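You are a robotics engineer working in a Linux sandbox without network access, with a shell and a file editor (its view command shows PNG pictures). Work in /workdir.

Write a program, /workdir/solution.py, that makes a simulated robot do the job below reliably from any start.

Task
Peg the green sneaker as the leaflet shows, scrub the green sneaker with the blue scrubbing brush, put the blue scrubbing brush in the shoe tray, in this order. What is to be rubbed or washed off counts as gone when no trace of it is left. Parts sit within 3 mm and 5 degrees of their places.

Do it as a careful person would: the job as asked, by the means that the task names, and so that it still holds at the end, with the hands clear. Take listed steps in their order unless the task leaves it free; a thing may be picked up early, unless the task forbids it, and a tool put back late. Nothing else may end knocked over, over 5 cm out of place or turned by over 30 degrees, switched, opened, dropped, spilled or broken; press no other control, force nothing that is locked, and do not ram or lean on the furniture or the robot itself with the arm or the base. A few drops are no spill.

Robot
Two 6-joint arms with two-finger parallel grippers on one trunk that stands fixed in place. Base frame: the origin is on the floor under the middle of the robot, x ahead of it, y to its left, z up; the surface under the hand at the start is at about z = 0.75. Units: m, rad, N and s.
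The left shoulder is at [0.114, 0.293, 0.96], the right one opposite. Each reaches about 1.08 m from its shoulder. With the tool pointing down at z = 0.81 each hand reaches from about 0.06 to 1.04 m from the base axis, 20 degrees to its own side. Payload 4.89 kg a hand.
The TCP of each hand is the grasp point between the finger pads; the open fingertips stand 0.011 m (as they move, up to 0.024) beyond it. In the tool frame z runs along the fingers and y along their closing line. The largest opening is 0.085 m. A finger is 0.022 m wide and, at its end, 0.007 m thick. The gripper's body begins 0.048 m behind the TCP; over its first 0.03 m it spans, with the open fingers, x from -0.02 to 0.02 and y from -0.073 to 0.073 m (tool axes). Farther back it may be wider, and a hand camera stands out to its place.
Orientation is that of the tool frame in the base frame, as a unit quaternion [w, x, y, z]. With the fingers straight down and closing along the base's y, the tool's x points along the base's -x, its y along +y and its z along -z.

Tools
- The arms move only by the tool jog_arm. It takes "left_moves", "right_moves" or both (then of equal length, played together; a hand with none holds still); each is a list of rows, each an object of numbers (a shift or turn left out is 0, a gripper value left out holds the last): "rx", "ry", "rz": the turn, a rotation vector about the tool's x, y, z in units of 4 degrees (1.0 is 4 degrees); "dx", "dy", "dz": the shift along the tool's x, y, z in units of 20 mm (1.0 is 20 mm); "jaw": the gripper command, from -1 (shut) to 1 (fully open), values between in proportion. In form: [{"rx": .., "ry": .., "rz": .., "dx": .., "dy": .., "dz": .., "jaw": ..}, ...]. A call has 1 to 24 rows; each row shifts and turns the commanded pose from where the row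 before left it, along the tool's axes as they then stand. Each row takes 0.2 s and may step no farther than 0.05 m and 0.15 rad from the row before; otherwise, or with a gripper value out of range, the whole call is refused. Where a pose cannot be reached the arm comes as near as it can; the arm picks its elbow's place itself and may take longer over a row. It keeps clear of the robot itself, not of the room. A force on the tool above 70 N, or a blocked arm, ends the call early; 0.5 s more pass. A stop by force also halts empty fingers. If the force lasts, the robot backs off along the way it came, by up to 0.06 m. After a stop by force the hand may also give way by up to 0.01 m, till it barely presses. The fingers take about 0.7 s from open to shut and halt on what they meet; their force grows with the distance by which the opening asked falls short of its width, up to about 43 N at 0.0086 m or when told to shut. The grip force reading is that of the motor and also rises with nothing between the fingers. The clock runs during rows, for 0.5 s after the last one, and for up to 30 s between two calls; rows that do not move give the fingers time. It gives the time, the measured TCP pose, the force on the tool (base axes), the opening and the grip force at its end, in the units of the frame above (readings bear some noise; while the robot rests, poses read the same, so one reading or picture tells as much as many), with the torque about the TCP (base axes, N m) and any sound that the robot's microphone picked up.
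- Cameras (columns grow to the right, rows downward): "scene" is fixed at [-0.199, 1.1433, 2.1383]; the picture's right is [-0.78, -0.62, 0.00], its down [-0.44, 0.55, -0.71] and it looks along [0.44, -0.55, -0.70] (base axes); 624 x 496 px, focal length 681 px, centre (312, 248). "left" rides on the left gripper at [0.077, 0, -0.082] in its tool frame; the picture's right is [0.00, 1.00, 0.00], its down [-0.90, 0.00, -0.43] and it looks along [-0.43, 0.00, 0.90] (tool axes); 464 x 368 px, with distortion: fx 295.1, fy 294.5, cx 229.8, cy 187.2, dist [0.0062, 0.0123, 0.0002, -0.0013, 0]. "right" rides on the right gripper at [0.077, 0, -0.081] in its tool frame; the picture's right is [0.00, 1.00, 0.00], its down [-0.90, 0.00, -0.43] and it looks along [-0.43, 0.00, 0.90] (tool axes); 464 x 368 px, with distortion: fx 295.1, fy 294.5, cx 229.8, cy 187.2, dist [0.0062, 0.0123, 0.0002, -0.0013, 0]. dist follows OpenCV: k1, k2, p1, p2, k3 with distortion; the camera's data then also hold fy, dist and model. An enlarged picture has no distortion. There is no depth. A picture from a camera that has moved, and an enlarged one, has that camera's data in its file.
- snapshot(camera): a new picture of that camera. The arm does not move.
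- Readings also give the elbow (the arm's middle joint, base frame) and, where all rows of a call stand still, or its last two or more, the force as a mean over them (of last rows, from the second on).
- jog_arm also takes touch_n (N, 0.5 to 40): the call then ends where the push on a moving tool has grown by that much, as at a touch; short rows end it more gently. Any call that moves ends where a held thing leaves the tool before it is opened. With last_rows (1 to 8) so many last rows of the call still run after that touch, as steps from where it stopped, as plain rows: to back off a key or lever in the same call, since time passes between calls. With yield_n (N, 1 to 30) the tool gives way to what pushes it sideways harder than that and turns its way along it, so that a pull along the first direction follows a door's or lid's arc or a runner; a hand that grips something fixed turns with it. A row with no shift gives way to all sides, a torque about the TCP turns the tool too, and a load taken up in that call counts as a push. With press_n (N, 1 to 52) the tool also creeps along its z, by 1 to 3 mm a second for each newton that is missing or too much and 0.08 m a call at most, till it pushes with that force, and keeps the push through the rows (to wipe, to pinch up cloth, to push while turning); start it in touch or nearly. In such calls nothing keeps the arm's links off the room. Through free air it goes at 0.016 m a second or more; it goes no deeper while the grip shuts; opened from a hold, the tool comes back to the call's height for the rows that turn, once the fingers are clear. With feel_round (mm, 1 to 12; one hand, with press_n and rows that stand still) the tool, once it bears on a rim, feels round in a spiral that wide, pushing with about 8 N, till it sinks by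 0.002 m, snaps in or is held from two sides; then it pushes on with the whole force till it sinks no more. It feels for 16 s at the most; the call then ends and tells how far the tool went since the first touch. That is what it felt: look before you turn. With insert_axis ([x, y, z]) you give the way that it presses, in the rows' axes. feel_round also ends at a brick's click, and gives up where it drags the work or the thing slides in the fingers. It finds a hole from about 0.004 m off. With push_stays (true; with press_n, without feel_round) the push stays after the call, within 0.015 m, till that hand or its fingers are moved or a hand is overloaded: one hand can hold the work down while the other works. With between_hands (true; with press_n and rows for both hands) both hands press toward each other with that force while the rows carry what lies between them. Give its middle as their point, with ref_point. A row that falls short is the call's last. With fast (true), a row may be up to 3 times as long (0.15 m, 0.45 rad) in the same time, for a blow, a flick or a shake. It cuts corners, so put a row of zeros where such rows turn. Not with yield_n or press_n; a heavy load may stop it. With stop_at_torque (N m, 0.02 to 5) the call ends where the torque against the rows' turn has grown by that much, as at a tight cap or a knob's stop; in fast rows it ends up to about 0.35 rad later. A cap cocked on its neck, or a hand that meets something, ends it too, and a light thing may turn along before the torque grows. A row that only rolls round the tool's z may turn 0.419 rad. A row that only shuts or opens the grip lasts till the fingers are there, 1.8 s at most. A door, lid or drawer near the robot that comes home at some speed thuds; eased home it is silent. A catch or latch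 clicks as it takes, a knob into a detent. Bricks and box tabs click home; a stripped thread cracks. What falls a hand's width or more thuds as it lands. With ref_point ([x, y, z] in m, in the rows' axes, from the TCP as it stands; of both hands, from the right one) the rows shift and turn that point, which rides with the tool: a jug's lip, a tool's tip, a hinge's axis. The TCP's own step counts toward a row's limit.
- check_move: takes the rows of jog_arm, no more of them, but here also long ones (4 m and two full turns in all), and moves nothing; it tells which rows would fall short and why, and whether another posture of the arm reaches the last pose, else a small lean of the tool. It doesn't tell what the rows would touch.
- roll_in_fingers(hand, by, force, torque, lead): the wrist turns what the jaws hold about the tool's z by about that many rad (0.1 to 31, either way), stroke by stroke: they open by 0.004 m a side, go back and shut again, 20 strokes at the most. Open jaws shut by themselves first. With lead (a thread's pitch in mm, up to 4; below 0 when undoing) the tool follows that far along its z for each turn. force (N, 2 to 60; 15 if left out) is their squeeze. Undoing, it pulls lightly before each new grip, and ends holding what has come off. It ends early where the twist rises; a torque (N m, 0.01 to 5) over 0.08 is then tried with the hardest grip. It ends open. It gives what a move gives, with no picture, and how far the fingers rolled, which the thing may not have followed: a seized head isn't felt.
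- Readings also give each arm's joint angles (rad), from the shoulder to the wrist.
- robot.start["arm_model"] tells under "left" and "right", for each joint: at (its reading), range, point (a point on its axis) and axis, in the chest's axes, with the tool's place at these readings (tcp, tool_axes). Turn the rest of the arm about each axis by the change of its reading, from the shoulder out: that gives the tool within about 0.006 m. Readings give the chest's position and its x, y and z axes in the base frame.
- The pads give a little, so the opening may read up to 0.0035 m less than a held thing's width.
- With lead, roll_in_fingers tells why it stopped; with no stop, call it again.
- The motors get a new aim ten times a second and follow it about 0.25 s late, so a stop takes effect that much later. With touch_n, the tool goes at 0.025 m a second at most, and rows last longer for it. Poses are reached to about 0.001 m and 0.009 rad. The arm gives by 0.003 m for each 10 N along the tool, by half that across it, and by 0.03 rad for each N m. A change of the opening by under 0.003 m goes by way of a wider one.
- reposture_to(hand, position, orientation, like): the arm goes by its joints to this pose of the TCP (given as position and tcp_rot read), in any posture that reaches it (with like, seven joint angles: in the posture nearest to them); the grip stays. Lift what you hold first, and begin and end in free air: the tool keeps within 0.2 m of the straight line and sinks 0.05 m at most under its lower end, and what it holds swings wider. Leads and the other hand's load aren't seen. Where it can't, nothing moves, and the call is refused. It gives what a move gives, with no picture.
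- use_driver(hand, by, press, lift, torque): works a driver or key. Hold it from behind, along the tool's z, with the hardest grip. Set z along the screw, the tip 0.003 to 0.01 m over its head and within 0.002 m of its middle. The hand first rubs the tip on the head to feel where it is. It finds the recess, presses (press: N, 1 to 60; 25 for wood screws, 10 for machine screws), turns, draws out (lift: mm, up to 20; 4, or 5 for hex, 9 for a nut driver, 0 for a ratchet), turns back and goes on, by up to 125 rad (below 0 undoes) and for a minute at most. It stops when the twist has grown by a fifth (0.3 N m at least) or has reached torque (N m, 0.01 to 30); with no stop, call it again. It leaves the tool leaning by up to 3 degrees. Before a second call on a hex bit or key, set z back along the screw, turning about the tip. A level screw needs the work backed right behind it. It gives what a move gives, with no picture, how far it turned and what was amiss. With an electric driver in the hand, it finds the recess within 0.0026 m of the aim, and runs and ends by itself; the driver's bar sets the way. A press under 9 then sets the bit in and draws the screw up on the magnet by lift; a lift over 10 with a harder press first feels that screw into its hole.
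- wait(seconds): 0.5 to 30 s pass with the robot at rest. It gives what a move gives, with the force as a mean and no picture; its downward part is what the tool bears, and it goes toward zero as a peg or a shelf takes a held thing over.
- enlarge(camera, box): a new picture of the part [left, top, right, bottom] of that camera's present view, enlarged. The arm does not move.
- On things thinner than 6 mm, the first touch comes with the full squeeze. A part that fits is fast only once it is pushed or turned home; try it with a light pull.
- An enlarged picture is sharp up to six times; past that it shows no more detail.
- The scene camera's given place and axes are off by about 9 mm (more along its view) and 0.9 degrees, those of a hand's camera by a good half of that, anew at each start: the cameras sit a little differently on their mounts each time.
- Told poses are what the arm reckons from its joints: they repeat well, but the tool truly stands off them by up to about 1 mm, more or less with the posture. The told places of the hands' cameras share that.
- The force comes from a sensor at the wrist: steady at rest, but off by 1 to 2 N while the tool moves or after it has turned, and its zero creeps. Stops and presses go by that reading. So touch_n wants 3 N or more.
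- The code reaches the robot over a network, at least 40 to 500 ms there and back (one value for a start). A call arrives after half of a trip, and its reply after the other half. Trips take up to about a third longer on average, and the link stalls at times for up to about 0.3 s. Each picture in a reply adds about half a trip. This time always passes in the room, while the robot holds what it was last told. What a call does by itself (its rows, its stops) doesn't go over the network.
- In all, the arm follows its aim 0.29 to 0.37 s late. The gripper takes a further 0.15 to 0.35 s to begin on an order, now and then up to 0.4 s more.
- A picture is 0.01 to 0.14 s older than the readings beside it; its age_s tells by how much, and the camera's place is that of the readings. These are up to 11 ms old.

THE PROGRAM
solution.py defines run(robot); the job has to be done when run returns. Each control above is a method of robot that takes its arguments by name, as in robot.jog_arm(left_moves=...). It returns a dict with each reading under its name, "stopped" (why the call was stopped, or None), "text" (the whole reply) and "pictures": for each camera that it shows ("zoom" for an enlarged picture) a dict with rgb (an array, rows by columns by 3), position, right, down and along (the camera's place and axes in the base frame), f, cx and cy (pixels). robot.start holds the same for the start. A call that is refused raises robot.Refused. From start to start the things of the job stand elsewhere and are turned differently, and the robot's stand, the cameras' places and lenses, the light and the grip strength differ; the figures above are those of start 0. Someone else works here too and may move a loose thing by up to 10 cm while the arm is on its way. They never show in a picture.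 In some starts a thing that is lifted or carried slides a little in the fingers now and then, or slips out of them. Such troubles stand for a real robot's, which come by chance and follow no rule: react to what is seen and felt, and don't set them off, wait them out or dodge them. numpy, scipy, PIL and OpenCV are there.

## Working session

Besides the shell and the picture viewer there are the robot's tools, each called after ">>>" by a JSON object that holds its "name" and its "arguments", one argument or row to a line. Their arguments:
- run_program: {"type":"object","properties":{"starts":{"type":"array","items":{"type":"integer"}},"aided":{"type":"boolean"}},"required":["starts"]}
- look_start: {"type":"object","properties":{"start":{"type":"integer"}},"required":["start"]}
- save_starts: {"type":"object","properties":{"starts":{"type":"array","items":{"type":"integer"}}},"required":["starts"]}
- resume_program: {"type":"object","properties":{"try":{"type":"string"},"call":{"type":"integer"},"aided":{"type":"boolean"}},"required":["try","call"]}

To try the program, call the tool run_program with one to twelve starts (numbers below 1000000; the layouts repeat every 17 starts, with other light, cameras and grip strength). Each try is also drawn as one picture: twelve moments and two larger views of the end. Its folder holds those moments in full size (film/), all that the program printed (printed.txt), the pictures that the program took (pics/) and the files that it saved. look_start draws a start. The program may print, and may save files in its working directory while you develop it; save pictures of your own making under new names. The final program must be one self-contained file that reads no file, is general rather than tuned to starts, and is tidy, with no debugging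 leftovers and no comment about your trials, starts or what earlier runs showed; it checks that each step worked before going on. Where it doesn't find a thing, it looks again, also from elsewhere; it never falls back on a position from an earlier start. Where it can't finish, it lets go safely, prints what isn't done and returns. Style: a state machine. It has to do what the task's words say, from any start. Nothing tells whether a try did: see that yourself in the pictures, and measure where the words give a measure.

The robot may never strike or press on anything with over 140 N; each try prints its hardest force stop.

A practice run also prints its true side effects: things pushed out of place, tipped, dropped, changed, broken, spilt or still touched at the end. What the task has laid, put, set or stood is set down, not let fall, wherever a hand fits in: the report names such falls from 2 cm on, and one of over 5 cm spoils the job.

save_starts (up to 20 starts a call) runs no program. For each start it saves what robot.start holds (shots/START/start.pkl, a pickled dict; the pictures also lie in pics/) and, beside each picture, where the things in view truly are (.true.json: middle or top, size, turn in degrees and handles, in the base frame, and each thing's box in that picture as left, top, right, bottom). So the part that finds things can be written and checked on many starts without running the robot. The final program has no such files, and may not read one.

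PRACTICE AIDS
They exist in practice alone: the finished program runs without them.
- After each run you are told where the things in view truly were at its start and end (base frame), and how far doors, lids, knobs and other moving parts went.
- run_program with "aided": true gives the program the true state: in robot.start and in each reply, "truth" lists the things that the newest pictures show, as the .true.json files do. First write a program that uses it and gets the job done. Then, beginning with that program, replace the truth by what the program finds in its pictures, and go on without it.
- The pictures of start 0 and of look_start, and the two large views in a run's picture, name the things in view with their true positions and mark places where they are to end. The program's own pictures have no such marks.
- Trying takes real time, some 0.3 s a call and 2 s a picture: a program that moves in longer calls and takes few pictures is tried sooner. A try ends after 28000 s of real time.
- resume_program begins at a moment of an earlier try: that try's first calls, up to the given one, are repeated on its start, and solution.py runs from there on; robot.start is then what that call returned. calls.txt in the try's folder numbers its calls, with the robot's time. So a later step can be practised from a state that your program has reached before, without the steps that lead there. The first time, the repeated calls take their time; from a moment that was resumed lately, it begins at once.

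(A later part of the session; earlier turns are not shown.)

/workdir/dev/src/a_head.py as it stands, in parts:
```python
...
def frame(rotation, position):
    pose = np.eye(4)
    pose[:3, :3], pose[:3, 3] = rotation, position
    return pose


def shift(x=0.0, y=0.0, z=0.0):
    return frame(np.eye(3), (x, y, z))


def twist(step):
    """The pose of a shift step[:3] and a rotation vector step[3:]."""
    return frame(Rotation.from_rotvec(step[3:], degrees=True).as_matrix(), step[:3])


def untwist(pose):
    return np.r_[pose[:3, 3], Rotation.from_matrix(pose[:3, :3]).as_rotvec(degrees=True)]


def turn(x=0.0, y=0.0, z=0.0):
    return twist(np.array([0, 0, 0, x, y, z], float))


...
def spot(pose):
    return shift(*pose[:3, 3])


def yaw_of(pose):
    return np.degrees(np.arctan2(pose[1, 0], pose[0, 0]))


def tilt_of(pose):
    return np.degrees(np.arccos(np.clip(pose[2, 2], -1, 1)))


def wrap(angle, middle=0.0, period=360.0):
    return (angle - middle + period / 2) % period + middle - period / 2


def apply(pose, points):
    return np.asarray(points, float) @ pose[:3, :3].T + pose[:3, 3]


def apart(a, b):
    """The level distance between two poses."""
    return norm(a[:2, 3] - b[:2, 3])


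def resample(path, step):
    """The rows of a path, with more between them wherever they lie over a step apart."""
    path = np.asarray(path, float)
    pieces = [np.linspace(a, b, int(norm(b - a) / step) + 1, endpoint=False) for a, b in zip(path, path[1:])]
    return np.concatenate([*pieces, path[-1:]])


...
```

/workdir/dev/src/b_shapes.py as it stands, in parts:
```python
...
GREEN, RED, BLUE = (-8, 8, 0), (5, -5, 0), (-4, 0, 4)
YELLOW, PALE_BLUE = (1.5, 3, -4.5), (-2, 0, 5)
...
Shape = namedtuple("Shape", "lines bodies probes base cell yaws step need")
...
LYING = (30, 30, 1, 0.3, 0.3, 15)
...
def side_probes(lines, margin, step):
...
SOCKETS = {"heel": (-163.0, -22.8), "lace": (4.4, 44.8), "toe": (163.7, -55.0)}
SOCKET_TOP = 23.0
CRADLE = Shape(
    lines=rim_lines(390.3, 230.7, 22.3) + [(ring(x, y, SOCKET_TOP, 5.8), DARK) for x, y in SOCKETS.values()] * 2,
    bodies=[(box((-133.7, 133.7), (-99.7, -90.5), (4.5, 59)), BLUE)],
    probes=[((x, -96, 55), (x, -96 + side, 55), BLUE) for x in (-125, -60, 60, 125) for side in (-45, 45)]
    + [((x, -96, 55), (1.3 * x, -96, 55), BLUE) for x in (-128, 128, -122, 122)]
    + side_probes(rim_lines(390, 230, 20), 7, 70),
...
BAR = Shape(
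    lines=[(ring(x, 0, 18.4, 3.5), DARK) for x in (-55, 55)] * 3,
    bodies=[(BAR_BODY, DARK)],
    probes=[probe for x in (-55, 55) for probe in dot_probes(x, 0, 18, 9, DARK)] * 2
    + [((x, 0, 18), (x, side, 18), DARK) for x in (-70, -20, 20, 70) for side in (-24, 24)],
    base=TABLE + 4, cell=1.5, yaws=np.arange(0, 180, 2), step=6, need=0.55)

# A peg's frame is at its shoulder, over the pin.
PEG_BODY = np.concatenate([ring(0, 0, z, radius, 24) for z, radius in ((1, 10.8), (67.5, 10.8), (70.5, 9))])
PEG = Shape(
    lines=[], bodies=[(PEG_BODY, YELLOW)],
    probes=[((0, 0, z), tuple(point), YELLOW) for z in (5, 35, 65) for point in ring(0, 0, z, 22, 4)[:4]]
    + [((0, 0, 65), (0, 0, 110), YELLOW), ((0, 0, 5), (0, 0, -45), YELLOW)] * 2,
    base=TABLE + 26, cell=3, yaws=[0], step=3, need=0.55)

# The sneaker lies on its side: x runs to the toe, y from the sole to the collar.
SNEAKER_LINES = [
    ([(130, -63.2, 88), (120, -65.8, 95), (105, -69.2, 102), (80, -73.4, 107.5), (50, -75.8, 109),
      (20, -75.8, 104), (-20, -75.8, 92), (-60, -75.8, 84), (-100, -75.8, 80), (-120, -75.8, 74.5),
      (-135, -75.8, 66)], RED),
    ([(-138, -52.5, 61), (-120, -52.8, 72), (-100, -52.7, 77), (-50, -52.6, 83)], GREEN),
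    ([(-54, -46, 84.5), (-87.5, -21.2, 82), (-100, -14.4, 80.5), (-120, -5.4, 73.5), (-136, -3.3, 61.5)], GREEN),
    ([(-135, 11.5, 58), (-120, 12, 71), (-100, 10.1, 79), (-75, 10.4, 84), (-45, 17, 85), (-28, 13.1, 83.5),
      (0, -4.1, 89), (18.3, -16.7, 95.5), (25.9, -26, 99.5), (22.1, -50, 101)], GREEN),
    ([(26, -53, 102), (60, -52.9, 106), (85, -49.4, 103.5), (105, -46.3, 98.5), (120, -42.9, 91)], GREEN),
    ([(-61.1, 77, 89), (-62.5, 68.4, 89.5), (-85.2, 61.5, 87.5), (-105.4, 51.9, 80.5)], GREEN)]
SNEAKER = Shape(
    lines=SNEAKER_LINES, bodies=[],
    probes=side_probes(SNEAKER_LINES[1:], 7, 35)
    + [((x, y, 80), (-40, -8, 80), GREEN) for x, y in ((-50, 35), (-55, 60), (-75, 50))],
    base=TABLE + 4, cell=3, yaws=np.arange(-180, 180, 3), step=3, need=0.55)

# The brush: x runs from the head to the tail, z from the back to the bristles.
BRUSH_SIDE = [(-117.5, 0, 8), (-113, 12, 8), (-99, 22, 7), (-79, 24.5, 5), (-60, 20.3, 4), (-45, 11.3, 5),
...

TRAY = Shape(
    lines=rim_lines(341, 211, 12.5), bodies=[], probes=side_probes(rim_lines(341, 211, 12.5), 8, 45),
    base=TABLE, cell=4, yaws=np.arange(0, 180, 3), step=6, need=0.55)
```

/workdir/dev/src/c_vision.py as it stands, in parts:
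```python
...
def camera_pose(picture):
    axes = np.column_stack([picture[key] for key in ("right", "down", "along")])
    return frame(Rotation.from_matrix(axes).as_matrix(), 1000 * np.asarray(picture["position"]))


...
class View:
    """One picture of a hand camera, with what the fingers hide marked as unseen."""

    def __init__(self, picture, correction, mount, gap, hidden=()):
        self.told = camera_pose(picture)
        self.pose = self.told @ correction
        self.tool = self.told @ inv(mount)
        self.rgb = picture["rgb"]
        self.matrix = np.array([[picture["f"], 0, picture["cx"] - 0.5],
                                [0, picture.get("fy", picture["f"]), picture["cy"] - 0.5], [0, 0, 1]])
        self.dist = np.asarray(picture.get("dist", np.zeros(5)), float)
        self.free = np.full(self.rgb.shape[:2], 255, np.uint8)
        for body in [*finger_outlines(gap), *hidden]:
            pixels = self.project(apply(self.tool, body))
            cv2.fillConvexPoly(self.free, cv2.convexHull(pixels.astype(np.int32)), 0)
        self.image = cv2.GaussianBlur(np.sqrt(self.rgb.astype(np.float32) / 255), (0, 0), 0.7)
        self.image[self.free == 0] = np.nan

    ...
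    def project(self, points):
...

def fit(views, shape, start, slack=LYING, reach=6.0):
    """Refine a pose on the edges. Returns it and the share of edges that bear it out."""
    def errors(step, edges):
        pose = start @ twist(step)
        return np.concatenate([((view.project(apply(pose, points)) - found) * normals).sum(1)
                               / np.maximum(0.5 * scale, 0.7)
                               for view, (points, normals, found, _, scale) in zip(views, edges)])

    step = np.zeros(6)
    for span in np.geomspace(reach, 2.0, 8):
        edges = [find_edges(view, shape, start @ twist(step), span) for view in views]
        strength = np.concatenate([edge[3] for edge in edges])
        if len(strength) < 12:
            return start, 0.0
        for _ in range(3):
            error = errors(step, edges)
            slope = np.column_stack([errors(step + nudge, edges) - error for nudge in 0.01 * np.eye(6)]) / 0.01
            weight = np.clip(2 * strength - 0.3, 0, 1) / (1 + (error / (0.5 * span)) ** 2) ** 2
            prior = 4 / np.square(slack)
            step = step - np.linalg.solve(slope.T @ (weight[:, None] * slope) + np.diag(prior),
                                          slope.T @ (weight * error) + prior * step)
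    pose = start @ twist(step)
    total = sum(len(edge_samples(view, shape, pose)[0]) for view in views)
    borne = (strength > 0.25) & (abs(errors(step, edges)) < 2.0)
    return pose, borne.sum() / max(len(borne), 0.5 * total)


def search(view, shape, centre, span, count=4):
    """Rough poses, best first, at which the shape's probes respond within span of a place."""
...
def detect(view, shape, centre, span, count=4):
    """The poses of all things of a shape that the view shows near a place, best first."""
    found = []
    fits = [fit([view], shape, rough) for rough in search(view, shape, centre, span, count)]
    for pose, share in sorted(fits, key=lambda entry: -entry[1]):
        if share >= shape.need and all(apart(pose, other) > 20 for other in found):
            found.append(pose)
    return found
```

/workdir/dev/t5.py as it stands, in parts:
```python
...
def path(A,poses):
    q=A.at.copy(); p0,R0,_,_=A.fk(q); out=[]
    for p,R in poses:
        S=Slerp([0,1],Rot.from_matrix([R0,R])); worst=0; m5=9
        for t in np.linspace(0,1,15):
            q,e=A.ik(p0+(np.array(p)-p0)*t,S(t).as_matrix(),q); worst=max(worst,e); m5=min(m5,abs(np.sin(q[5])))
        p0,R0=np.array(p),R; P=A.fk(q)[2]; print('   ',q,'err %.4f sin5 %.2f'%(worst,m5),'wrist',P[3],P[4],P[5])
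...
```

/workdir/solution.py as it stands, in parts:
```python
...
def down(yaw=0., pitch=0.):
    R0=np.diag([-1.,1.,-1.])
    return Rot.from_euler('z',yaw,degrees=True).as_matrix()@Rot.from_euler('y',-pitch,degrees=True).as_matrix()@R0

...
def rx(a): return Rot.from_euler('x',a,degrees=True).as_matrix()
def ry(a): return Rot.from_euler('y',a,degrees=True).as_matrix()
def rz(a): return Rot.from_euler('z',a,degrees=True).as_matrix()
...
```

```bash
cd /workdir/dev; python - <<'E'
import re,ast
s=open('src/b_shapes.py').read()
a=s.index('SNEAKER_LINES = ['); b=s.index('SNEAKER = Shape')
s=s[:a]+'''SNEAKER_LINES = [
    ([(129.3, -62.7, 88), (119.3, -65.3, 95), (104.3, -68.7, 102), (79.3, -72.9, 107.5), (50, -75.3, 109),
      (19, -75.3, 104), (-21, -75.3, 92), (-61, -75.3, 84), (-101, -75.3, 80), (-121, -75.3, 74.5),
      (-136, -75.3, 66)], RED),
    ([(-139, -52, 61), (-121, -52.3, 72), (-101, -52.2, 77), (-51, -52.1, 83)], GREEN),
    ([(-54.7, -45.5, 84.5), (-88.2, -20.7, 82), (-100.7, -13.9, 80.5), (-120.7, -4.9, 73.5),
      (-136.7, -2.8, 61.5)], GREEN),
    ([(-136, 12, 58), (-121, 12.5, 71), (-101, 10.6, 79), (-75.7, 10.9, 84), (-45.7, 17.5, 85),
      (-28.7, 13.6, 83.5), (-0.7, -3.6, 89), (17.6, -16.2, 95.5), (25.2, -25.5, 99.5), (21.4, -49.5, 101)], GREEN),
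    ([(25, -52.5, 102), (59, -52.4, 106), (84.3, -48.9, 103.5), (104.3, -45.8, 98.5), (119.3, -42.4, 91)], GREEN),
    ([(-61.8, 77.5, 89), (-63.2, 68.9, 89.5), (-85.9, 62, 87.5), (-106.1, 52.4, 80.5)], GREEN)]
'''+s[b:]
a=s.index('# The brush: x runs'); b=s.index('TRAY = Shape')
s=s[:a]+'''# The brush lies with its bristles up or down; x runs from the head to the tail.
BRUSH_SIDE = np.array([(-117.5, 0, 8), (-113, 12, 8), (-99, 22, 7), (-79, 24.5, 5), (-60, 20.3, 4), (-45, 11.3, 5),
                       (-20, 8.3, 6), (10, 9.6, 6), (40, 11, 6), (90, 7.6, 6), (112.5, 7.5, 6), (118, 0, 7)])
BRUSH_HEAD = -79.0
FLIP = shift(z=30) @ turn(x=180)


def brush_shape(side, tint, need):
    lines = [(side[::-1], tint), (side * (1, -1, 1), tint)]
    height = 10 * round(side[6, 2] / 10)
    probes = [((x, 0, height), (x, y, height), BLUE) for x in (-25, 15, 55) for y in (-20, 20)]
    return Shape(lines=lines, bodies=[], probes=probes + side_probes(lines, 6, 35),
                 base=TABLE, cell=3, yaws=np.arange(-180, 180, 3), step=3, need=need)


BRUSH_UP = brush_shape(BRUSH_SIDE, PALE_BLUE, 0.68)
BRUSH_DOWN = brush_shape(apply(FLIP, BRUSH_SIDE * (1, -1, 1)), (-6, 0, 6), 0.6)

'''+s[b:]
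s=s.replace("for x in (-55, 55)] * 3","for x in (-55, 55)] * 4").replace("step=6, need=0.55)\n\n# A peg","step=6, need=0.62)\n\n# A peg").replace("step=3, need=0.55)\n\n# The sneaker","step=3, need=0.62)\n\n# The sneaker")
open('src/b_shapes.py','w').write(s)
s=open('src/c_vision.py').read()
s=s.replace("def fit(views, shape, start, slack=LYING, reach=6.0):","def fit(views, shape, start, slack=LYING, reach=6.0, in_view=0.4):").replace("max(len(borne), 0.5 * total)","max(len(borne), in_view * total)")
s=s.replace("fits = [fit([view], shape, rough) for rough in search(view, shape, centre, span, count)]","fits = [fit([view], shape, rough, reach=shape.cell + 5, in_view=0.8)\n            for rough in search(view, shape, centre, span, count)]")
s=s.replace('''    def __init__(self, picture, correction, mount, gap, hidden=()):
''','''    def __init__(self, picture, correction, mount, gap, hidden=()):
''')
open('src/c_vision.py','w').write(s)
E
cat > src/d_hand.py <<'E'
# ---------------------------------------------------------------- moving

CLEAR = 950.0   # an empty hand passes over the things on the table at this height
OPEN = 85.0


class Setback(Exception):
    """A step didn't work out."""


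def heading_of(tool):
    return np.degrees(np.arctan2(-tool[0, 1], tool[1, 1]))


def at_height(tool, z):
    return shift(z=z - tool[2, 3]) @ tool


def rows_along(poses, step, swing):
    """Rows of jog_arm that go straight from pose to pose."""
    rows = []
    for a, b in zip(poses, poses[1:]):
        way = untwist(inv(a) @ b)
        count = int(max(norm(way[:3]) / step, norm(way[3:]) / swing)) + 1
        for index in range(count):
            along = Rotation.from_rotvec(-way[3:] * index / count, degrees=True).apply(way[:3])
            values = np.r_[along / 20, way[3:] / 4] / count
            rows.append(dict(zip(("dx", "dy", "dz", "rx", "ry", "rz"), values.tolist())))
    return rows


class Hand:
    """One arm with its gripper and camera."""

    def __init__(self, robot, side):
        self.robot, self.side = robot, side
        self.read(robot.start)
        self.aim = self.pose
        self.mount = inv(self.pose) @ camera_pose(robot.start["pictures"][side])
        self.correction = np.eye(4)
        self.calibrated = False
        self.holding = False

    def read(self, reply):
        w, x, y, z = reply[self.side + "_tcp_rot"]
        self.pose = frame(Rotation.from_quat([x, y, z, w]).as_matrix(),
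                          1000 * np.asarray(reply[self.side + "_position"]))
        self.gap = 1000 * reply[self.side + "_finger_gap"]

    def jog(self, rows, **options):
        """Play rows; returns why they were stopped, if they were."""
        for first in range(0, len(rows), 24):
            reply = self.robot.jog_arm(**{self.side + "_moves": rows[first:first + 24]}, **options)
            self.read(reply)
            if self.holding and self.gap < 6:
                self.aim, self.holding = self.pose, False
                raise Setback(f"the {self.side} hand lost what it held")
            if reply["stopped"]:
                return reply["stopped"]
        return None

    def reaches(self, *goals):
        rows = rows_along([self.aim, *goals], 2000, 90)
        return "fall short" not in self.robot.check_move(**{self.side + "_moves": rows})["text"]

    def move(self, *goals, step=45.0, strict=True):
        """Go through free air along straight lines."""
        for _ in range(2):
            stopped = self.jog(rows_along([self.aim, *goals], step, 2 + step / 7.5))
            off = untwist(inv(goals[-1]) @ self.pose)
            if not stopped and norm(off[:3]) < 4 and norm(off[3:]) < 2.5:
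                self.aim = goals[-1] @ twist(0.3 * off)
                return
            self.aim, goals = self.pose, goals[-1:]
            if stopped:
                raise Setback(stopped)
        if strict:
            raise Setback(f"the {self.side} hand can't get where it has to")

    def travel(self, goal, height=CLEAR, **options):
        """Go up to a safe height, across, and down to the goal."""
        start, end = (at_height(pose, max(pose[2, 3], height)) for pose in (self.aim, goal))
        way = [start] if self.aim[2, 3] < height - 3 else []
        if abs(heading_of(start) - heading_of(end)) > 150:
            way.append(shift(*(start + end)[:3, 3] / 2) @ down((heading_of(start) + heading_of(end)) / 2))
        self.move(*way, *([end] if goal[2, 3] < height - 3 else []), goal, **options)

    def touch(self, goal, force=4.0, step=5.0):
        """Go slowly till something is met; returns how far short of the goal that was."""
        self.jog(rows_along([self.aim, goal], step, 2), touch_n=force)
        self.aim = self.pose
        return norm(self.pose[:3, 3] - goal[:3, 3])

    def press(self, rows, force, **options):
        stopped = self.jog(rows, press_n=force, **options)
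        self.aim = self.pose
        return stopped

    def open(self, width):
        self.holding = False
        self.jog([{"jaw": 2 * width / OPEN - 1}])

    def grip(self, least, most):
        """Shut the fingers on something of a known width."""
        self.jog([{"jaw": -1.0}])
        if not least < self.gap < most:
            self.open(min(OPEN, most + 8))
            raise Setback(f"the {self.side} hand gripped {self.gap:.0f} mm of nothing known")
        self.holding = True

    def viewpoint(self, target, distance, heading=0.0, lean=0.0, roll=0.0):
        """The pose from which a place lies in the part of the picture that the fingers leave free."""
        tool = down(heading, lean, roll)
        sight = tool @ self.mount @ turn(x=12) @ shift(z=distance)
        return shift(*(target[:3, 3] - sight[:3, 3])) @ tool

    def look(self, hidden=()):
        picture = self.robot.snapshot(camera=self.side)["pictures"][self.side]
        return View(picture, self.correction, self.mount, self.gap, hidden)

    def look_at(self, target, *viewpoint, hidden=()):
        self.travel(self.viewpoint(target, *viewpoint), strict=False)
        return self.look(hidden)

    def calibrate(self, tour):
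        """Learn how the camera sits on its mount from a tour of viewpoints."""
        self.correction, matches = calibrate([self.look_at(*stop) for stop in tour])
        if matches < 100:
            raise Setback(f"the {self.side} camera's pictures have too little in common")
        self.calibrated = True


E
cat > src/e_job.py <<'E'
# ---------------------------------------------------------------- the job

# Where on the table to look first.
TRAY_AREA, CRADLE_AREA = shift(650, 420, 800), shift(610, 70, 760)
RACK_AREA, BRUSH_AREA = shift(820, 170, 770), shift(570, -420, 760)
SHOULDER = shift(114, 293, 960)
RIGHT_PARK = shift(480, -400, 1080) @ down()
LEFT_PARK = shift(520, 380, 1080) @ down()

# Viewpoints: place, distance, heading, lean, roll.
LEFT_TOUR = [(TRAY_AREA, 460, 0, -5), (TRAY_AREA, 300, 70, 10), (TRAY_AREA, 290, 0, 22),
             (TRAY_AREA, 300, -70, 10), (RACK_AREA, 300, -80, 0, 12), (RACK_AREA, 300, 0, 15),
             (shift(700, 200, 760), 500, 0, -5)]
RIGHT_TOUR = [(BRUSH_AREA, 480, 0, 0), (BRUSH_AREA, 330, 60, 10), (BRUSH_AREA, 310, 0, 22),
              (BRUSH_AREA, 350, -60, 10), (BRUSH_AREA, 400, 0, -10)]
# Further looks for a thing that isn't seen: shift in x and y, distance as a multiple, heading, lean.
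SWEEP = [(0, 0, 1, 0, -5), (-60, 0, 1.2, -30, 0), (0, -130, 1, 0, 0), (0, 130, 1, 0, 0),
         (100, 0, 1, 0, 8), (-130, 0, 1, 0, -10)]

# The leaflet's places in the cradle's frame.
BAR_PLACES = [shift(x, 0, 4) @ turn(z=90) for x in (51, -100)]
SNEAKER_PLACE = shift(0.6, -2.2, 22)
PEG_PLACES = {name: shift(x, y, SOCKET_TOP) for name, (x, y) in SOCKETS.items()}

# The tool's pose in the frame of the thing that it holds.
SNEAKER_GRIP = shift(80, -46, 64) @ turn(x=3) @ down(-4)
HANDLE_GRIP = shift(10, 0, 25) @ down(180)
HEAD_GRIP = shift(BRUSH_HEAD, 0, 42) @ down(180)
HANDOVER = shift(530, -330, 1040) @ turn(x=110) @ down()

# Stations of the brush on the sneaker: x, y, height, lean toward the toe and toward the laces, and
# how far the head's middle lies heelward of the station. Strokes toward the toe would swing the
# sneaker on the bars, so the forefoot is only pulled over, toward the heel.
PULLS = [[(119, -40, 93, 28, 8, -14), (119, -40, 93, 28, 8, 8), (105, -40, 99, 19, 8, 8), (85, -42, 104, 8, 6, 8),
          (60, -42, 108, 0, 5, 8), (35, -42, 106, -7, 5, 8), (5, -42, 101, -13, 2, 8)],
         [(119, -35, 91, 28, 16, -14), (119, -35, 91, 28, 16, 8), (95, -31, 98, 12, 20, 8), (60, -28, 101, 2, 20, 8),
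          (25, -22, 100, -5, 17, 8), (0, -12, 95, -5, 14, 8)]]
# Lanes rubbed to and fro, each with its stroke along the handle and across it.
RUBS = [([(5, -42, 101, -13, 0, 0), (-55, -42, 89, -7, 0, 0), (-100, -42, 83, -10, 0, 0)], (0, 10)),
        ([(-5, -10, 94, -5, 14, 0), (-30, -8, 91, -5, 8, 0), (-70, -12, 88, -7, 3, 0)], (0, 10)),
        ([(-100, -42, 83, -10, 0, 0), (-115, -42, 79, -17, 0, -3), (-128, -42, 74, -28, 0, -8),
          (-132, -42, 71, -33, 0, -8)], (15, 0)),
        ([(-85, 30, 86, -8, 0, 0), (-105, 30, 80, -19, 0, 0), (-120, 30, 74, -32, 0, -2),
          (-127, 29, 68, -40, 0, -4)], (15, 0))]
SCRUB_FORCE = 3.0


def close_to(a, b, distance, angle, period=360.0):
    return apart(a, b) < distance and abs(wrap(yaw_of(a) - yaw_of(b), 0, period)) < angle


def level(pose, z):
    return shift(*pose[:2, 3], z) @ turn(z=yaw_of(pose))


def facing(tool):
    """Of a grip and its half turn, the one that keeps the wrist near the middle of its range."""
    return tool if -135 < heading_of(tool) < 45 else tool @ turn(z=180)


class Job:
    """The state machine. Each state does one step, checks it and names the next state."""

    def __init__(self, robot):
        self.left, self.right = Hand(robot, "left"), Hand(robot, "right")
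        self.cradle, self.sneaker, self.brush = CRADLE_AREA, TRAY_AREA, BRUSH_AREA
        self.tray = None
        self.brush_grip = None

    # -------- finding and taking

    def find(self, hand, shape, near, distance, span=150, wanted=lambda pose: True, count=4, hidden=()):
        """Look, from one viewpoint after another, for things of a shape. Returns them and the view."""
        for x, y, farther, heading, lean in SWEEP:
            target = shift(x, y) @ spot(near)
            view = hand.look_at(target, distance * farther, heading, lean, hidden=hidden)
            found = [pose for pose in detect(view, shape, target, span, count) if wanted(pose)]
            if found:
                return found, view
        raise Setback("what was looked for wasn't seen")

    def find_cradle(self):
        (self.cradle, *_), view = self.find(self.left, CRADLE, self.cradle, 350)
        return view

    def hover_over(self, hand, shape, pose, grip_for, height, opening):
        """Bring the open hand over a thing and see it there once more. Returns it and the grip."""
        hand.open(opening)
        for _ in range(3):
            hand.travel(shift(z=height) @ grip_for(pose))
            view = hand.look()
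            seen, share = fit([view], shape, pose)
            if share >= shape.need and close_to(seen, pose, 8, 5):
                return seen, grip_for(seen)
            found = detect(view, shape, pose, 110)
            if not found:
                break
            pose = min(found, key=lambda other: apart(other, pose))
        raise Setback("the thing is no longer where it was seen")

    def in_hand(self, view, shape, grip, slack):
        """The tool's pose in the frame of what it holds, which may have slid from the given grip."""
        best, most = None, 0.0
        for slide, sink, pitch in itertools.product((0, -8, 8, -16, 16), (0, 6), (0, -10, 10, -20, 20)):
            start = view.tool @ shift(slide, 0, sink) @ turn(y=pitch) @ inv(grip)
            pose, share = fit([view], shape, start, slack, 5.0, 0.3)
            if share > most + 0.04:
                best, most = pose, share
            if most > 0.8:
                break
        if most < 0.45:
            raise Setback("what the hand holds isn't seen in it")
        return inv(best) @ view.tool

    def seat(self, goal, height):
        """Lower a part from a height over its pins or socket and push it home."""
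        hand = self.left
        hand.move(shift(z=height) @ goal, step=15)
        still = {"insert_axis": (-goal[2, :3]).tolist()}
        hand.touch(shift(z=-5) @ goal, 6)
        for radius in (3, 6):
            if hand.pose[2, 3] - goal[2, 3] > 3.5:
                hand.press([{}] * 4, 12, feel_round=radius, **still)
        if hand.pose[2, 3] - goal[2, 3] > 3.5:
            hand.move(shift(z=height) @ goal, step=10)
            return False
        hand.press([{}] * 6, 12, **still)
        return True

    # -------- states

    def survey(self):
        self.right.travel(RIGHT_PARK)
        self.left.calibrate(LEFT_TOUR)
        return "bars"

    def bars(self):
        """Set a bar on each pair of pins."""
        hand = self.left
        view = self.find_cradle()
        empty = []
        for place in BAR_PLACES:
            pose, share = fit([view], BAR, self.cradle @ place)
            if share < BAR.need or not close_to(pose, self.cradle @ place, 2.5, 2):
                empty.append(place)
        if not empty:
            return "lay_sneaker"
        filled = [self.cradle @ place for place in BAR_PLACES if not any(place is other for other in empty)]
        bars, view = self.find(hand, BAR, RACK_AREA, 320, count=6,
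                               wanted=lambda pose: all(apart(pose, other) > 10 for other in filled))
        pegs = detect(view, PEG, RACK_AREA, 180, 6)

        def grip_for(bar):
            grip = facing(bar @ shift(z=27.5) @ down())
            beside = sorted((place for place in (apply(inv(grip), peg[:3, 3]) for peg in pegs)
                             if abs(place[0]) < 90 and abs(place[1]) < 72), key=lambda place: abs(place[0]))
            if beside:
                x, y, _ = beside[0]
                grip = grip @ shift(x - np.copysign(32.5, x), 0, 18) @ turn(x=-np.copysign(7, y)) @ shift(z=-18)
            return grip

        bar, grip = self.hover_over(hand, BAR, min(bars, key=lambda pose: pose[0, 3]), grip_for, 75, 43)
        hand.move(shift(z=30) @ grip if tilt_of(grip) > 178 else shift(z=70) @ grip, step=15)
        if hand.touch(grip, 5) > 5:
            raise Setback("the fingers met something over the bar")
        hand.grip(26, 33)
        grip = shift(*apply(inv(bar), hand.pose[:3, 3]) * (1, 0, 1)) @ down(wrap(heading_of(grip) - yaw_of(bar), 90) // 90.1 * 180)
        hand.move(shift(z=20) @ hand.aim, step=10)
        place = self.cradle @ empty[0]
        if abs(wrap(heading_of(place @ grip))) > 90:
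            place = place @ turn(z=180)
        hand.travel(shift(z=35) @ place @ grip, 885, step=30)
        for _ in range(3):
            grip = self.in_hand(hand.look(), BAR, grip, (10, 1, 4, 1, 6, 1))
            if self.seat(place @ grip, 20):
                break
        else:
            raise Setback("the bar doesn't go onto its pins")
        hand.open(44)
        hand.move(shift(z=40) @ hand.aim, step=20)
        return "bars"

    def lay_sneaker(self):
        """Lay the sneaker on the bars; take it up again till it lies as the leaflet shows."""
        hand = self.left
        on_bars = apart(self.sneaker, self.cradle) < 60
        shape = SNEAKER._replace(base=TABLE + 22) if on_bars else SNEAKER
        (self.sneaker, *_), view = self.find(hand, shape, at_height(self.sneaker, 840), 300, 180)
        self.tray = self.sneaker if self.tray is None else self.tray
        if on_bars:
            seen, share = fit([view], CRADLE, self.cradle)
            if share < 0.35 or not close_to(seen, self.cradle, 3, 1):
                self.find_cradle()
        place = self.cradle @ SNEAKER_PLACE
        if close_to(self.sneaker, place, 1.5, 1):
            return "pegs"
        flip = inv(self.sneaker @ SNEAKER_GRIP) @ facing(self.sneaker @ SNEAKER_GRIP)
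        _, grip = self.hover_over(hand, shape, self.sneaker, lambda pose: pose @ SNEAKER_GRIP @ flip, 110, OPEN)
        if apart(grip, self.sneaker @ SNEAKER_GRIP) > 4:
            self.sneaker = grip @ flip @ inv(SNEAKER_GRIP)
        self.sneaker = level(self.sneaker, shape.base)
        grip = self.sneaker @ SNEAKER_GRIP @ flip
        hand.move(shift(z=60) @ grip, step=20)
        if hand.touch(grip, 5) > 6:
            raise Setback("the fingers met something over the sneaker")
        hand.grip(62, 80)
        lift = 8 if on_bars and apart(self.sneaker, place) < 10 else 85
        goal = place @ inv(self.sneaker) @ hand.aim @ flip @ self.sneaker_shift @ flip
        self.sneaker = place
        hand.travel(shift(z=min(lift, 45)) @ goal, grip[2, 3] + lift, step=22)
        if hand.touch(shift(z=-10) @ goal, 4) > 18:
            raise Setback("the sneaker met something over the bars")
        hand.open(OPEN)
        hand.move(shift(z=60) @ hand.aim, step=15)
        return "lay_sneaker"

    sneaker_shift = shift(0, -2.5, 0)

    def pegs(self):
        """Push a peg into each socket."""
        hand = self.left
        view = hand.look_at(self.cradle @ shift(z=60), 330, -10, 15)
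        empty = []
        for name, place in PEG_PLACES.items():
            pose, share = fit([view], PEG, self.cradle @ place, (5, 5, 5, 2, 2, 0.01), in_view=0.2)
            if share < 0.35 or norm((pose - self.cradle @ place)[:3, 3]) > 4:
                empty.append(name)
        if not empty:
            return "fetch_brush"
        pegs, _ = self.find(hand, PEG, RACK_AREA @ shift(50), 330, 180, count=6,
                            wanted=lambda pose: all(apart(pose, self.cradle @ place) > 15
                                                    for place in PEG_PLACES.values()))
        peg = max(pegs, key=lambda pose: apart(pose, SHOULDER))
        heading = np.degrees(np.arctan2(*(peg - SHOULDER)[1::-1, 3]))
        for lean in (0, 10, 20, 28):
            grip = shift(z=72) @ down(0, lean)
            if hand.reaches(*(shift(15, 0, z) @ spot(peg) @ turn(z=heading) @ grip for z in (55, 0))):
                break
        _, goal = self.hover_over(hand, PEG, peg, lambda pose: at_height(spot(pose), PEG.base) @ turn(z=heading) @ grip, 55, 40)
        hand.move(shift(z=30) @ goal, step=15)
        if hand.touch(goal, 5) > 4:
            raise Setback("the fingers met something over the peg")
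        hand.grip(18, 25)
        hand.move(shift(z=26) @ hand.aim, step=8)
        hand.move(shift(-50, 0, 0) @ at_height(hand.aim, 985), step=30)
        side = {"heel": 0, "lace": -45, "toe": 0 if lean <= 10 else 180}[empty[0]]
        place = self.cradle @ PEG_PLACES[empty[0]] @ turn(z=side)
        hand.travel(place @ grip, 985, step=30) if False else hand.travel(at_height(place @ grip, 985), 985, step=30)
        for _ in range(3):
            grip = self.in_hand(hand.look(), PEG, grip, (4, 0.7, 3, 0.7, 5, 0.01))
            hand.move(at_height(place @ grip, hand.aim[2, 3]), step=20)
            if self.seat(place @ grip, 26):
                break
        else:
            raise Setback("the peg doesn't go into its socket")
        hand.open(32)
        hand.move(shift(z=60) @ hand.aim, step=20)
        return "pegs"

    def fetch_brush(self):
        """The right hand takes the brush by its handle and gives its head to the left."""
        left, right = self.left, self.right
        left.travel(shift(560, 200, 1080) @ down())
        if not right.calibrated:
            right.calibrate(RIGHT_TOUR)
        (self.brush, *_), _ = self.find(right, BRUSH_UP, self.brush, 360, 200)
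        self.brush, grip = self.hover_over(right, BRUSH_UP, self.brush, lambda pose: level(pose, TABLE) @ HANDLE_GRIP, 110, 45)
        right.move(shift(z=35) @ grip, step=20)
        if right.touch(shift(z=-10) @ grip, 4) > 14:
            raise Setback("the fingers met something over the brush")
        right.move(shift(z=3) @ right.aim)
        right.grip(14, 27)
        held = inv(right.aim) @ level(self.brush, TABLE)
        right.move(shift(z=40) @ right.aim, step=15)
        right.travel(spot(HANDOVER) @ down(), 1000, step=30)
        right.move(HANDOVER, step=35)
        brush = right.aim @ held @ FLIP
        left.open(70)
        left.move(shift(600, 0, 1100) @ down(), brush @ HEAD_GRIP @ shift(z=-100))
        view = left.look()
        brush, share = max((fit([view], BRUSH_DOWN, brush @ shift(10, 0, 24) @ turn(y=pitch) @ shift(slide - 10, 0, -24), (10, 3, 2, 3, 6, 2))
                            for slide in (0, -12, 12) for pitch in (0, -12, 12)), key=lambda entry: entry[1])
        if share < 0.5:
            raise Setback("the brush isn't seen in the right hand")
        left.move(brush @ HEAD_GRIP @ shift(z=-30), step=20)
        if left.touch(brush @ HEAD_GRIP, 4) > 5:
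            raise Setback("the fingers met something before the brush")
        left.grip(42, 52)
        right.open(50)
        right.move(right.aim @ shift(z=-70), step=25)
        self.brush_grip = HEAD_GRIP
        left.move(shift(600, -50, 1030) @ down(), step=30)
        right.move(RIGHT_PARK)
        return "scrub"

    def station(self, station, stroke=(0, 0), lift=0.0):
        """The tool's pose that puts the bristles on a station of the sneaker."""
        x, y, z, toeward, laceward, off = station
        head = level(self.sneaker, TABLE + 22) @ shift(x, y, z) @ turn(y=toeward) @ turn(x=-laceward) @ turn(z=-90)
        return head @ shift(stroke[0] - BRUSH_HEAD, -stroke[1] - off, lift) @ self.brush_grip

    def check_brush(self):
        self.brush_grip = self.in_hand(self.left.look(), BRUSH_DOWN, self.brush_grip, (8, 1, 3, 2, 6, 3))

    def scrub(self):
        hand = self.left
        for lane in PULLS * 4:
            hand.travel(self.station(lane[0], lift=25), 935, step=35)
            self.check_brush()
            hand.move(self.station(lane[0], lift=4), step=15)
            hand.press([{}] * 2 + rows_along([self.station(stop) for stop in resample(lane, 13)], 45, 8), SCRUB_FORCE)
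        for lane, stroke in RUBS:
            hand.travel(self.station(lane[0], lift=25), 935, step=35)
            self.check_brush()
            hand.move(self.station(lane[0], lift=9), step=15)
            hand.touch(self.station(lane[0], lift=-10), 3, 3)
            stops = [lane[0]] * 4 + list(resample(lane, 3)) + [lane[-1]] * 4
            poses = [self.station(stop, np.multiply(stroke, way)) for stop, way in zip(stops, itertools.cycle((0, 1, 0, -1)))]
            hand.press(rows_along(poses, 45, 8), SCRUB_FORCE)
            hand.move(hand.aim @ shift(z=-25), step=20)
        return "inspect"

    def inspect(self):
        hand = self.left
        for x, side in ((-85, 1), (75, -1)):
            for roll in (-18, 15):
                target = self.sneaker @ shift(x, -10, 85)
                hand.travel(shift(0, 0, 0) @ hand.viewpoint(target, 240, 0, -8, roll) @ shift(0, -75 * side, 0))
                view = hand.look()
                u, v = view.project(target[:3, 3])
                hand.robot.enlarge(camera="left", box=[int(k) for k in (max(u - 115, 0), max(v - 92, 0), min(u + 115, 464), min(v + 92, 368))])
        return "stow"

    def stow(self):
        """Lay the brush in the middle of the tray."""
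        hand = self.left
        hidden = [apply(inv(self.brush_grip), box((-120, 30), (-27, 27), (22, 28)))]
        (self.tray, *_), _ = self.find(hand, TRAY, at_height(self.tray, 760), 430, hidden=hidden)
        place = shift(*self.tray[:2, 3], TABLE + 4) @ turn(z=wrap(yaw_of(self.tray), 180, 180))
        hand.travel(shift(z=50) @ place @ self.brush_grip, step=30)
        self.check_brush()
        hand.move(shift(z=20) @ place @ self.brush_grip, step=15)
        hand.touch(shift(z=-10) @ place @ self.brush_grip, 3, 3)
        hand.open(66)
        hand.move(shift(z=50) @ hand.aim, step=15)
        (self.brush, *_), _ = self.find(hand, BRUSH_DOWN, place, 350)
        hand.travel(LEFT_PARK)
        return "done"

    def run(self):
        state, setbacks, visits = "survey", Counter(), Counter()
        while state != "done":
            try:
                visits[state] += 1
                if visits[state] > 8:
                    print("Not done:", state)
                    return
                state = getattr(self, state)()
            except Setback as reason:
                print(f"{state}: {reason}")
                setbacks[state] += 1
                if setbacks[state] > 1 or self.left.holding or self.right.holding:
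                    print("Not done:", state)
                    return


def run(robot):
    Job(robot).run()
E
cat > hook.py <<'E'


# ======== development hook ========
import pickle, time, sys, traceback
_LOG=open('log.txt','w',buffering=1); _S=dict(n=0,t=0,pic=0,truth=[]); _NAMES=('rest bar','holding peg','green sneaker','blue scrubbing brush','scrubbing cradle','shoe tray')
np.set_printoptions(precision=1,suppress=True,linewidth=200)
def _log(*a): print('%4d %6.1f'%(_S['n'],_S['t']),*a,file=_LOG)
def _pp(P): return '(%.1f %.1f %.1f | yaw %.1f tilt %.1f)'%(*P[:3,3],yaw_of(P),tilt_of(P))
def _sn(shape):
    for k,v in globals().items():
        if isinstance(v,Shape) and v.lines is shape.lines and v.bodies is shape.bodies: return k
    return '?'
class _Robot:
    def __init__(s,r): s._r=r; s.start=r.start; s.Refused=r.Refused
    def __getattr__(s,name):
        f=getattr(s._r,name)
        def call(**kw):
            r=f(**kw); _S['n']+=1; _S['t']=r.get('t',_S['t'])
            if name in('jog_arm','wait'):
                h='left' if 'left_moves' in kw else 'right'; rows=kw.get(h+'_moves',[]); o={k:(np.round(v,2).tolist() if isinstance(v,list) else v) for k,v in kw.items() if 'moves' not in k}
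                known={'stopped','text','t','pictures','truth','chest position','chest axes'}
                extra={k:v for k,v in r.items() if k not in known and not k.startswith(('left','right'))}
                _log('   jog',h[0],len(rows),o or '',rows[0].get('jaw','') if rows else '',np.array(r[h+'_position'])*1000,'F',r[h+'_contact_force'],'M',r[h+'_moment'],'gap',r[h+'_finger_gap'],r[h+'_grip_force'],(r['stopped'] or '')[:110],extra or '')
            elif name=='check_move': _log('   check',r['text'][:60])
            else:
                t=r.get('truth',[]); t=t.get('things',t) if isinstance(t,dict) else t; _S['truth']=[x for x in t if x['name'] in _NAMES and 'centre' in x]
                p=dict(list(r['pictures'].values())[0]); p['rgb']=cv2.imencode('.png',p['rgb'])[1]; _S['last']=p
                if name=='enlarge': pickle.dump(dict(pic=p,truth=_S['truth'],corr=_S['corr'],mount=_S['mount'],gap=_S['gap']),open('z%04d.pkl'%_S['n'],'wb'))
                _log('  ',name,'; '.join('%s %s %s/%s'%(x['name'].split()[-1],[round(1000*c) for c in x['centre']],x.get('yaw'),x.get('tilt')) for x in _S['truth']))
            return r
        return call
_look=Hand.look
def _look2(s,*a,**k):
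    v=_look(s,*a,**k); _S.update(corr=s.correction,mount=s.mount,gap=s.gap)
    pickle.dump(dict(pic=_S['last'],truth=_S['truth'],corr=s.correction,mount=s.mount,gap=s.gap,side=s.side),open('v%04d.pkl'%_S['n'],'wb')); return v
Hand.look=_look2
_fit=fit; _S['quiet']=0
def fit(views,shape,start,*a,**k):
    p,q=_fit(views,shape,start,*a,**k)
    _S.setdefault('fits',[]).append((_S['n'],_sn(shape),start,p,q))
    if not _S['quiet'] or q>=0.5 and _S['quiet']==1: _log('     fit',_sn(shape),_pp(p),'q %.2f'%q,'d',untwist(inv(start)@p))
    return p,q
_detect=detect
def detect(*a,**k):
    _S['quiet']=1; r=_detect(*a,**k); _S['quiet']=0; _log('     detect',_sn(a[1]),len(r)); return r
_ih=Job.in_hand
def _ih2(s,view,shape,grip,*a,**k):
    _S['quiet']=2; n=len(_S['fits'])
    try: g=_ih(s,view,shape,grip,*a,**k)
    finally: _S['quiet']=0; q=max(f[4] for f in _S['fits'][n:])
    _log('     in_hand',_sn(shape),_pp(view.tool@inv(g)),'q %.2f of %d'%(q,len(_S['fits'])-n),'slid',untwist(inv(g)@grip)); return g
Job.in_hand=_ih2
def _wrap(name):
    f=getattr(Job,name)
    def g(s):
        d={k:v for k,v in s.__dict__.items() if k not in('left','right','robot')}
        for h in('left','right'): d[h]={k:v for k,v in getattr(s,h).__dict__.items() if k!='robot'}
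        pickle.dump((name,d),open('state%04d.pkl'%_S['n'],'wb')); _log('STATE',name)
        pickle.dump(_S.get('fits',[]),open('fits.pkl','wb'))
        try: return f(s)
        except Setback as e: _log('SETBACK',e); raise
    setattr(Job,name,g)
for _n in _STATES: _wrap(_n)
def run(robot):
    r=_Robot(robot)
    if _RESUME:
        name,d=pickle.loads(bytes.fromhex(_RESUME)); _S['n']=_CALL
        job=Job.__new__(Job)
        for h in('left','right'):
            H=Hand.__new__(Hand); H.__dict__.update(d.pop(h)); H.robot=r; d[h]=H
        r0=type('R',(),{})(); job.__dict__.update(d); 
        for k,v in _DEFAULTS.items(): job.__dict__.setdefault(k,v)
        job.survey=lambda: _JUMP or name
    else: job=Job(r)
    for k in _STOP: setattr(job,k,lambda:'done')
    try: job.run()
    except Exception: _log(traceback.format_exc()); raise
    finally: pickle.dump(_S.get('fits',[]),open('fits.pkl','wb')); _log('END')
E
cat > build.py <<'E'
"""build.py [final] [resume=run:call] [stop=state,..] [jump=state]"""
import sys,glob,re
src=''.join(open(f).read() for f in sorted(glob.glob('/workdir/dev/src/*.py')))
A=dict((a.split('=')+[''])[:2] for a in sys.argv[1:])
if 'final' not in A:
    job=src[src.index('    # -------- states'):]
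    states=[n for n in re.findall(r'    def (\w+)\(self\):',job) if re.search(r'"%s"'%n,src)]
    blob,call='',0
    if 'resume' in A:
        run,call=A['resume'].split(':'); call=int(call); blob=open('/workdir/runs/%s/state%04d.pkl'%(run,call),'rb').read().hex()
    src+='\n_STATES=%r\n_RESUME=%r\n_CALL=%r\n_STOP=%r\n_JUMP=%r\n_DEFAULTS=%s\n'%(states,blob,call,[s for s in A.get('stop','').split(',') if s],A.get('jump'),A.get('defaults','{}'))+open('/workdir/dev/hook.py').read()
    print(states)
open('/workdir/solution.py','w').write(src); compile(src,'solution.py','exec'); print(len(src.splitlines()),'lines')
E
python build.py stop=fetch_brush; python - <<'E'
import sys; sys.path.insert(0,'/workdir'); import numpy as np
exec(open('/workdir/solution.py').read().split('_STATES=')[0])
print(down(30,10).round(2)); import xlib; print(xlib.down(30,10).round(2))
st=(119,-40,93,28,8,8); S=xlib.rz(-90); R=S@xlib.ry(28)@xlib.rx(-8)@xlib.down(90); print(np.array([613,116,772])+S@np.array(st[:3])+R@np.array([5,8+3,-42-4]),R.round(2))
j=Job.__new__(Job); j.sneaker=shift(613,116,772)@turn(z=-90); j.brush_grip=HEAD_GRIP; print(j.station(st,(5,3),4).round(2))
for h in (-90,-135,0,86): print(heading_of(down(h,20,7)))
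g=down(-90)@shift(0,0,18)@turn(x=-7)@shift(z=-18); print(g.round(2))
E
```

```text
['survey', 'bars', 'lay_sneaker', 'pegs', 'fetch_brush', 'scrub', 'inspect', 'stow']
981 lines
[[-0.85 -0.5   0.15  0.  ]
 [-0.49  0.87  0.09  0.  ]
 [-0.17  0.   -0.98  0.  ]
 [ 0.    0.    0.    1.  ]]
[[-0.85 -0.5   0.15]
 [-0.49  0.87  0.09]
 [-0.17  0.   -0.98]]
[574.4506223  -14.99978964 910.99892111] [[-0.99  0.   -0.14]
 [-0.07  0.88  0.46]
 [ 0.12  0.47 -0.87]]
[[-9.9000e-01 -0.0000e+00 -1.4000e-01  5.7445e+02]
 [-7.0000e-02  8.8000e-01  4.6000e-01 -1.5000e+01]
 [ 1.2000e-01  4.7000e-01 -8.7000e-01  9.1100e+02]
 [ 0.0000e+00  0.0000e+00  0.0000e+00  1.0000e+00]]
-89.99999999999999
-135.0
-0.0
86.0
[[-0.    0.99  0.12 -2.19]
 [ 1.    0.   -0.   -0.  ]
 [-0.    0.12 -0.99 -0.13]
 [ 0.    0.    0.    1.  ]]
```

```bash
cd /workdir/dev; python - <<'E'
s=open('src/e_job.py').read()
def rep(a,b):
    global s
    assert s.count(a)==1,(a,s.count(a)); s=s.replace(a,b)
rep("hand.move(shift(z=30) @ grip if tilt_of(grip) > 178 else shift(z=70) @ grip, step=15)","hand.move(shift(z=45) @ grip, step=15)")
rep("grip = shift(*apply(inv(bar), hand.pose[:3, 3]) * (1, 0, 1)) @ down(wrap(heading_of(grip) - yaw_of(bar), 90) // 90.1 * 180)","grip = shift(apply(inv(hand.pose), bar[:3, 3])[0], 0, 27.5) @ down()")
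rep("""        if abs(wrap(heading_of(place @ grip))) > 90:
            place = place @ turn(z=180)
""","")
rep("hand.travel(place @ grip, 985, step=30) if False else hand.travel(at_height(place @ grip, 985), 985, step=30)","hand.move(at_height(place @ grip, 985), step=30)")
rep("if self.seat(place @ grip, 26):","if self.seat(place @ grip, 90):")
rep("""            if hand.pose[2, 3] - goal[2, 3] > 3.5:
                hand.press([{}] * 4""","""            if 3.5 < hand.pose[2, 3] - goal[2, 3] < 21:
                hand.press([{}] * 4""")
open('src/e_job.py','w').write(s)
E
python build.py
```

```text
['survey', 'bars', 'lay_sneaker', 'pegs', 'fetch_brush', 'scrub', 'inspect', 'stow']
979 lines
```

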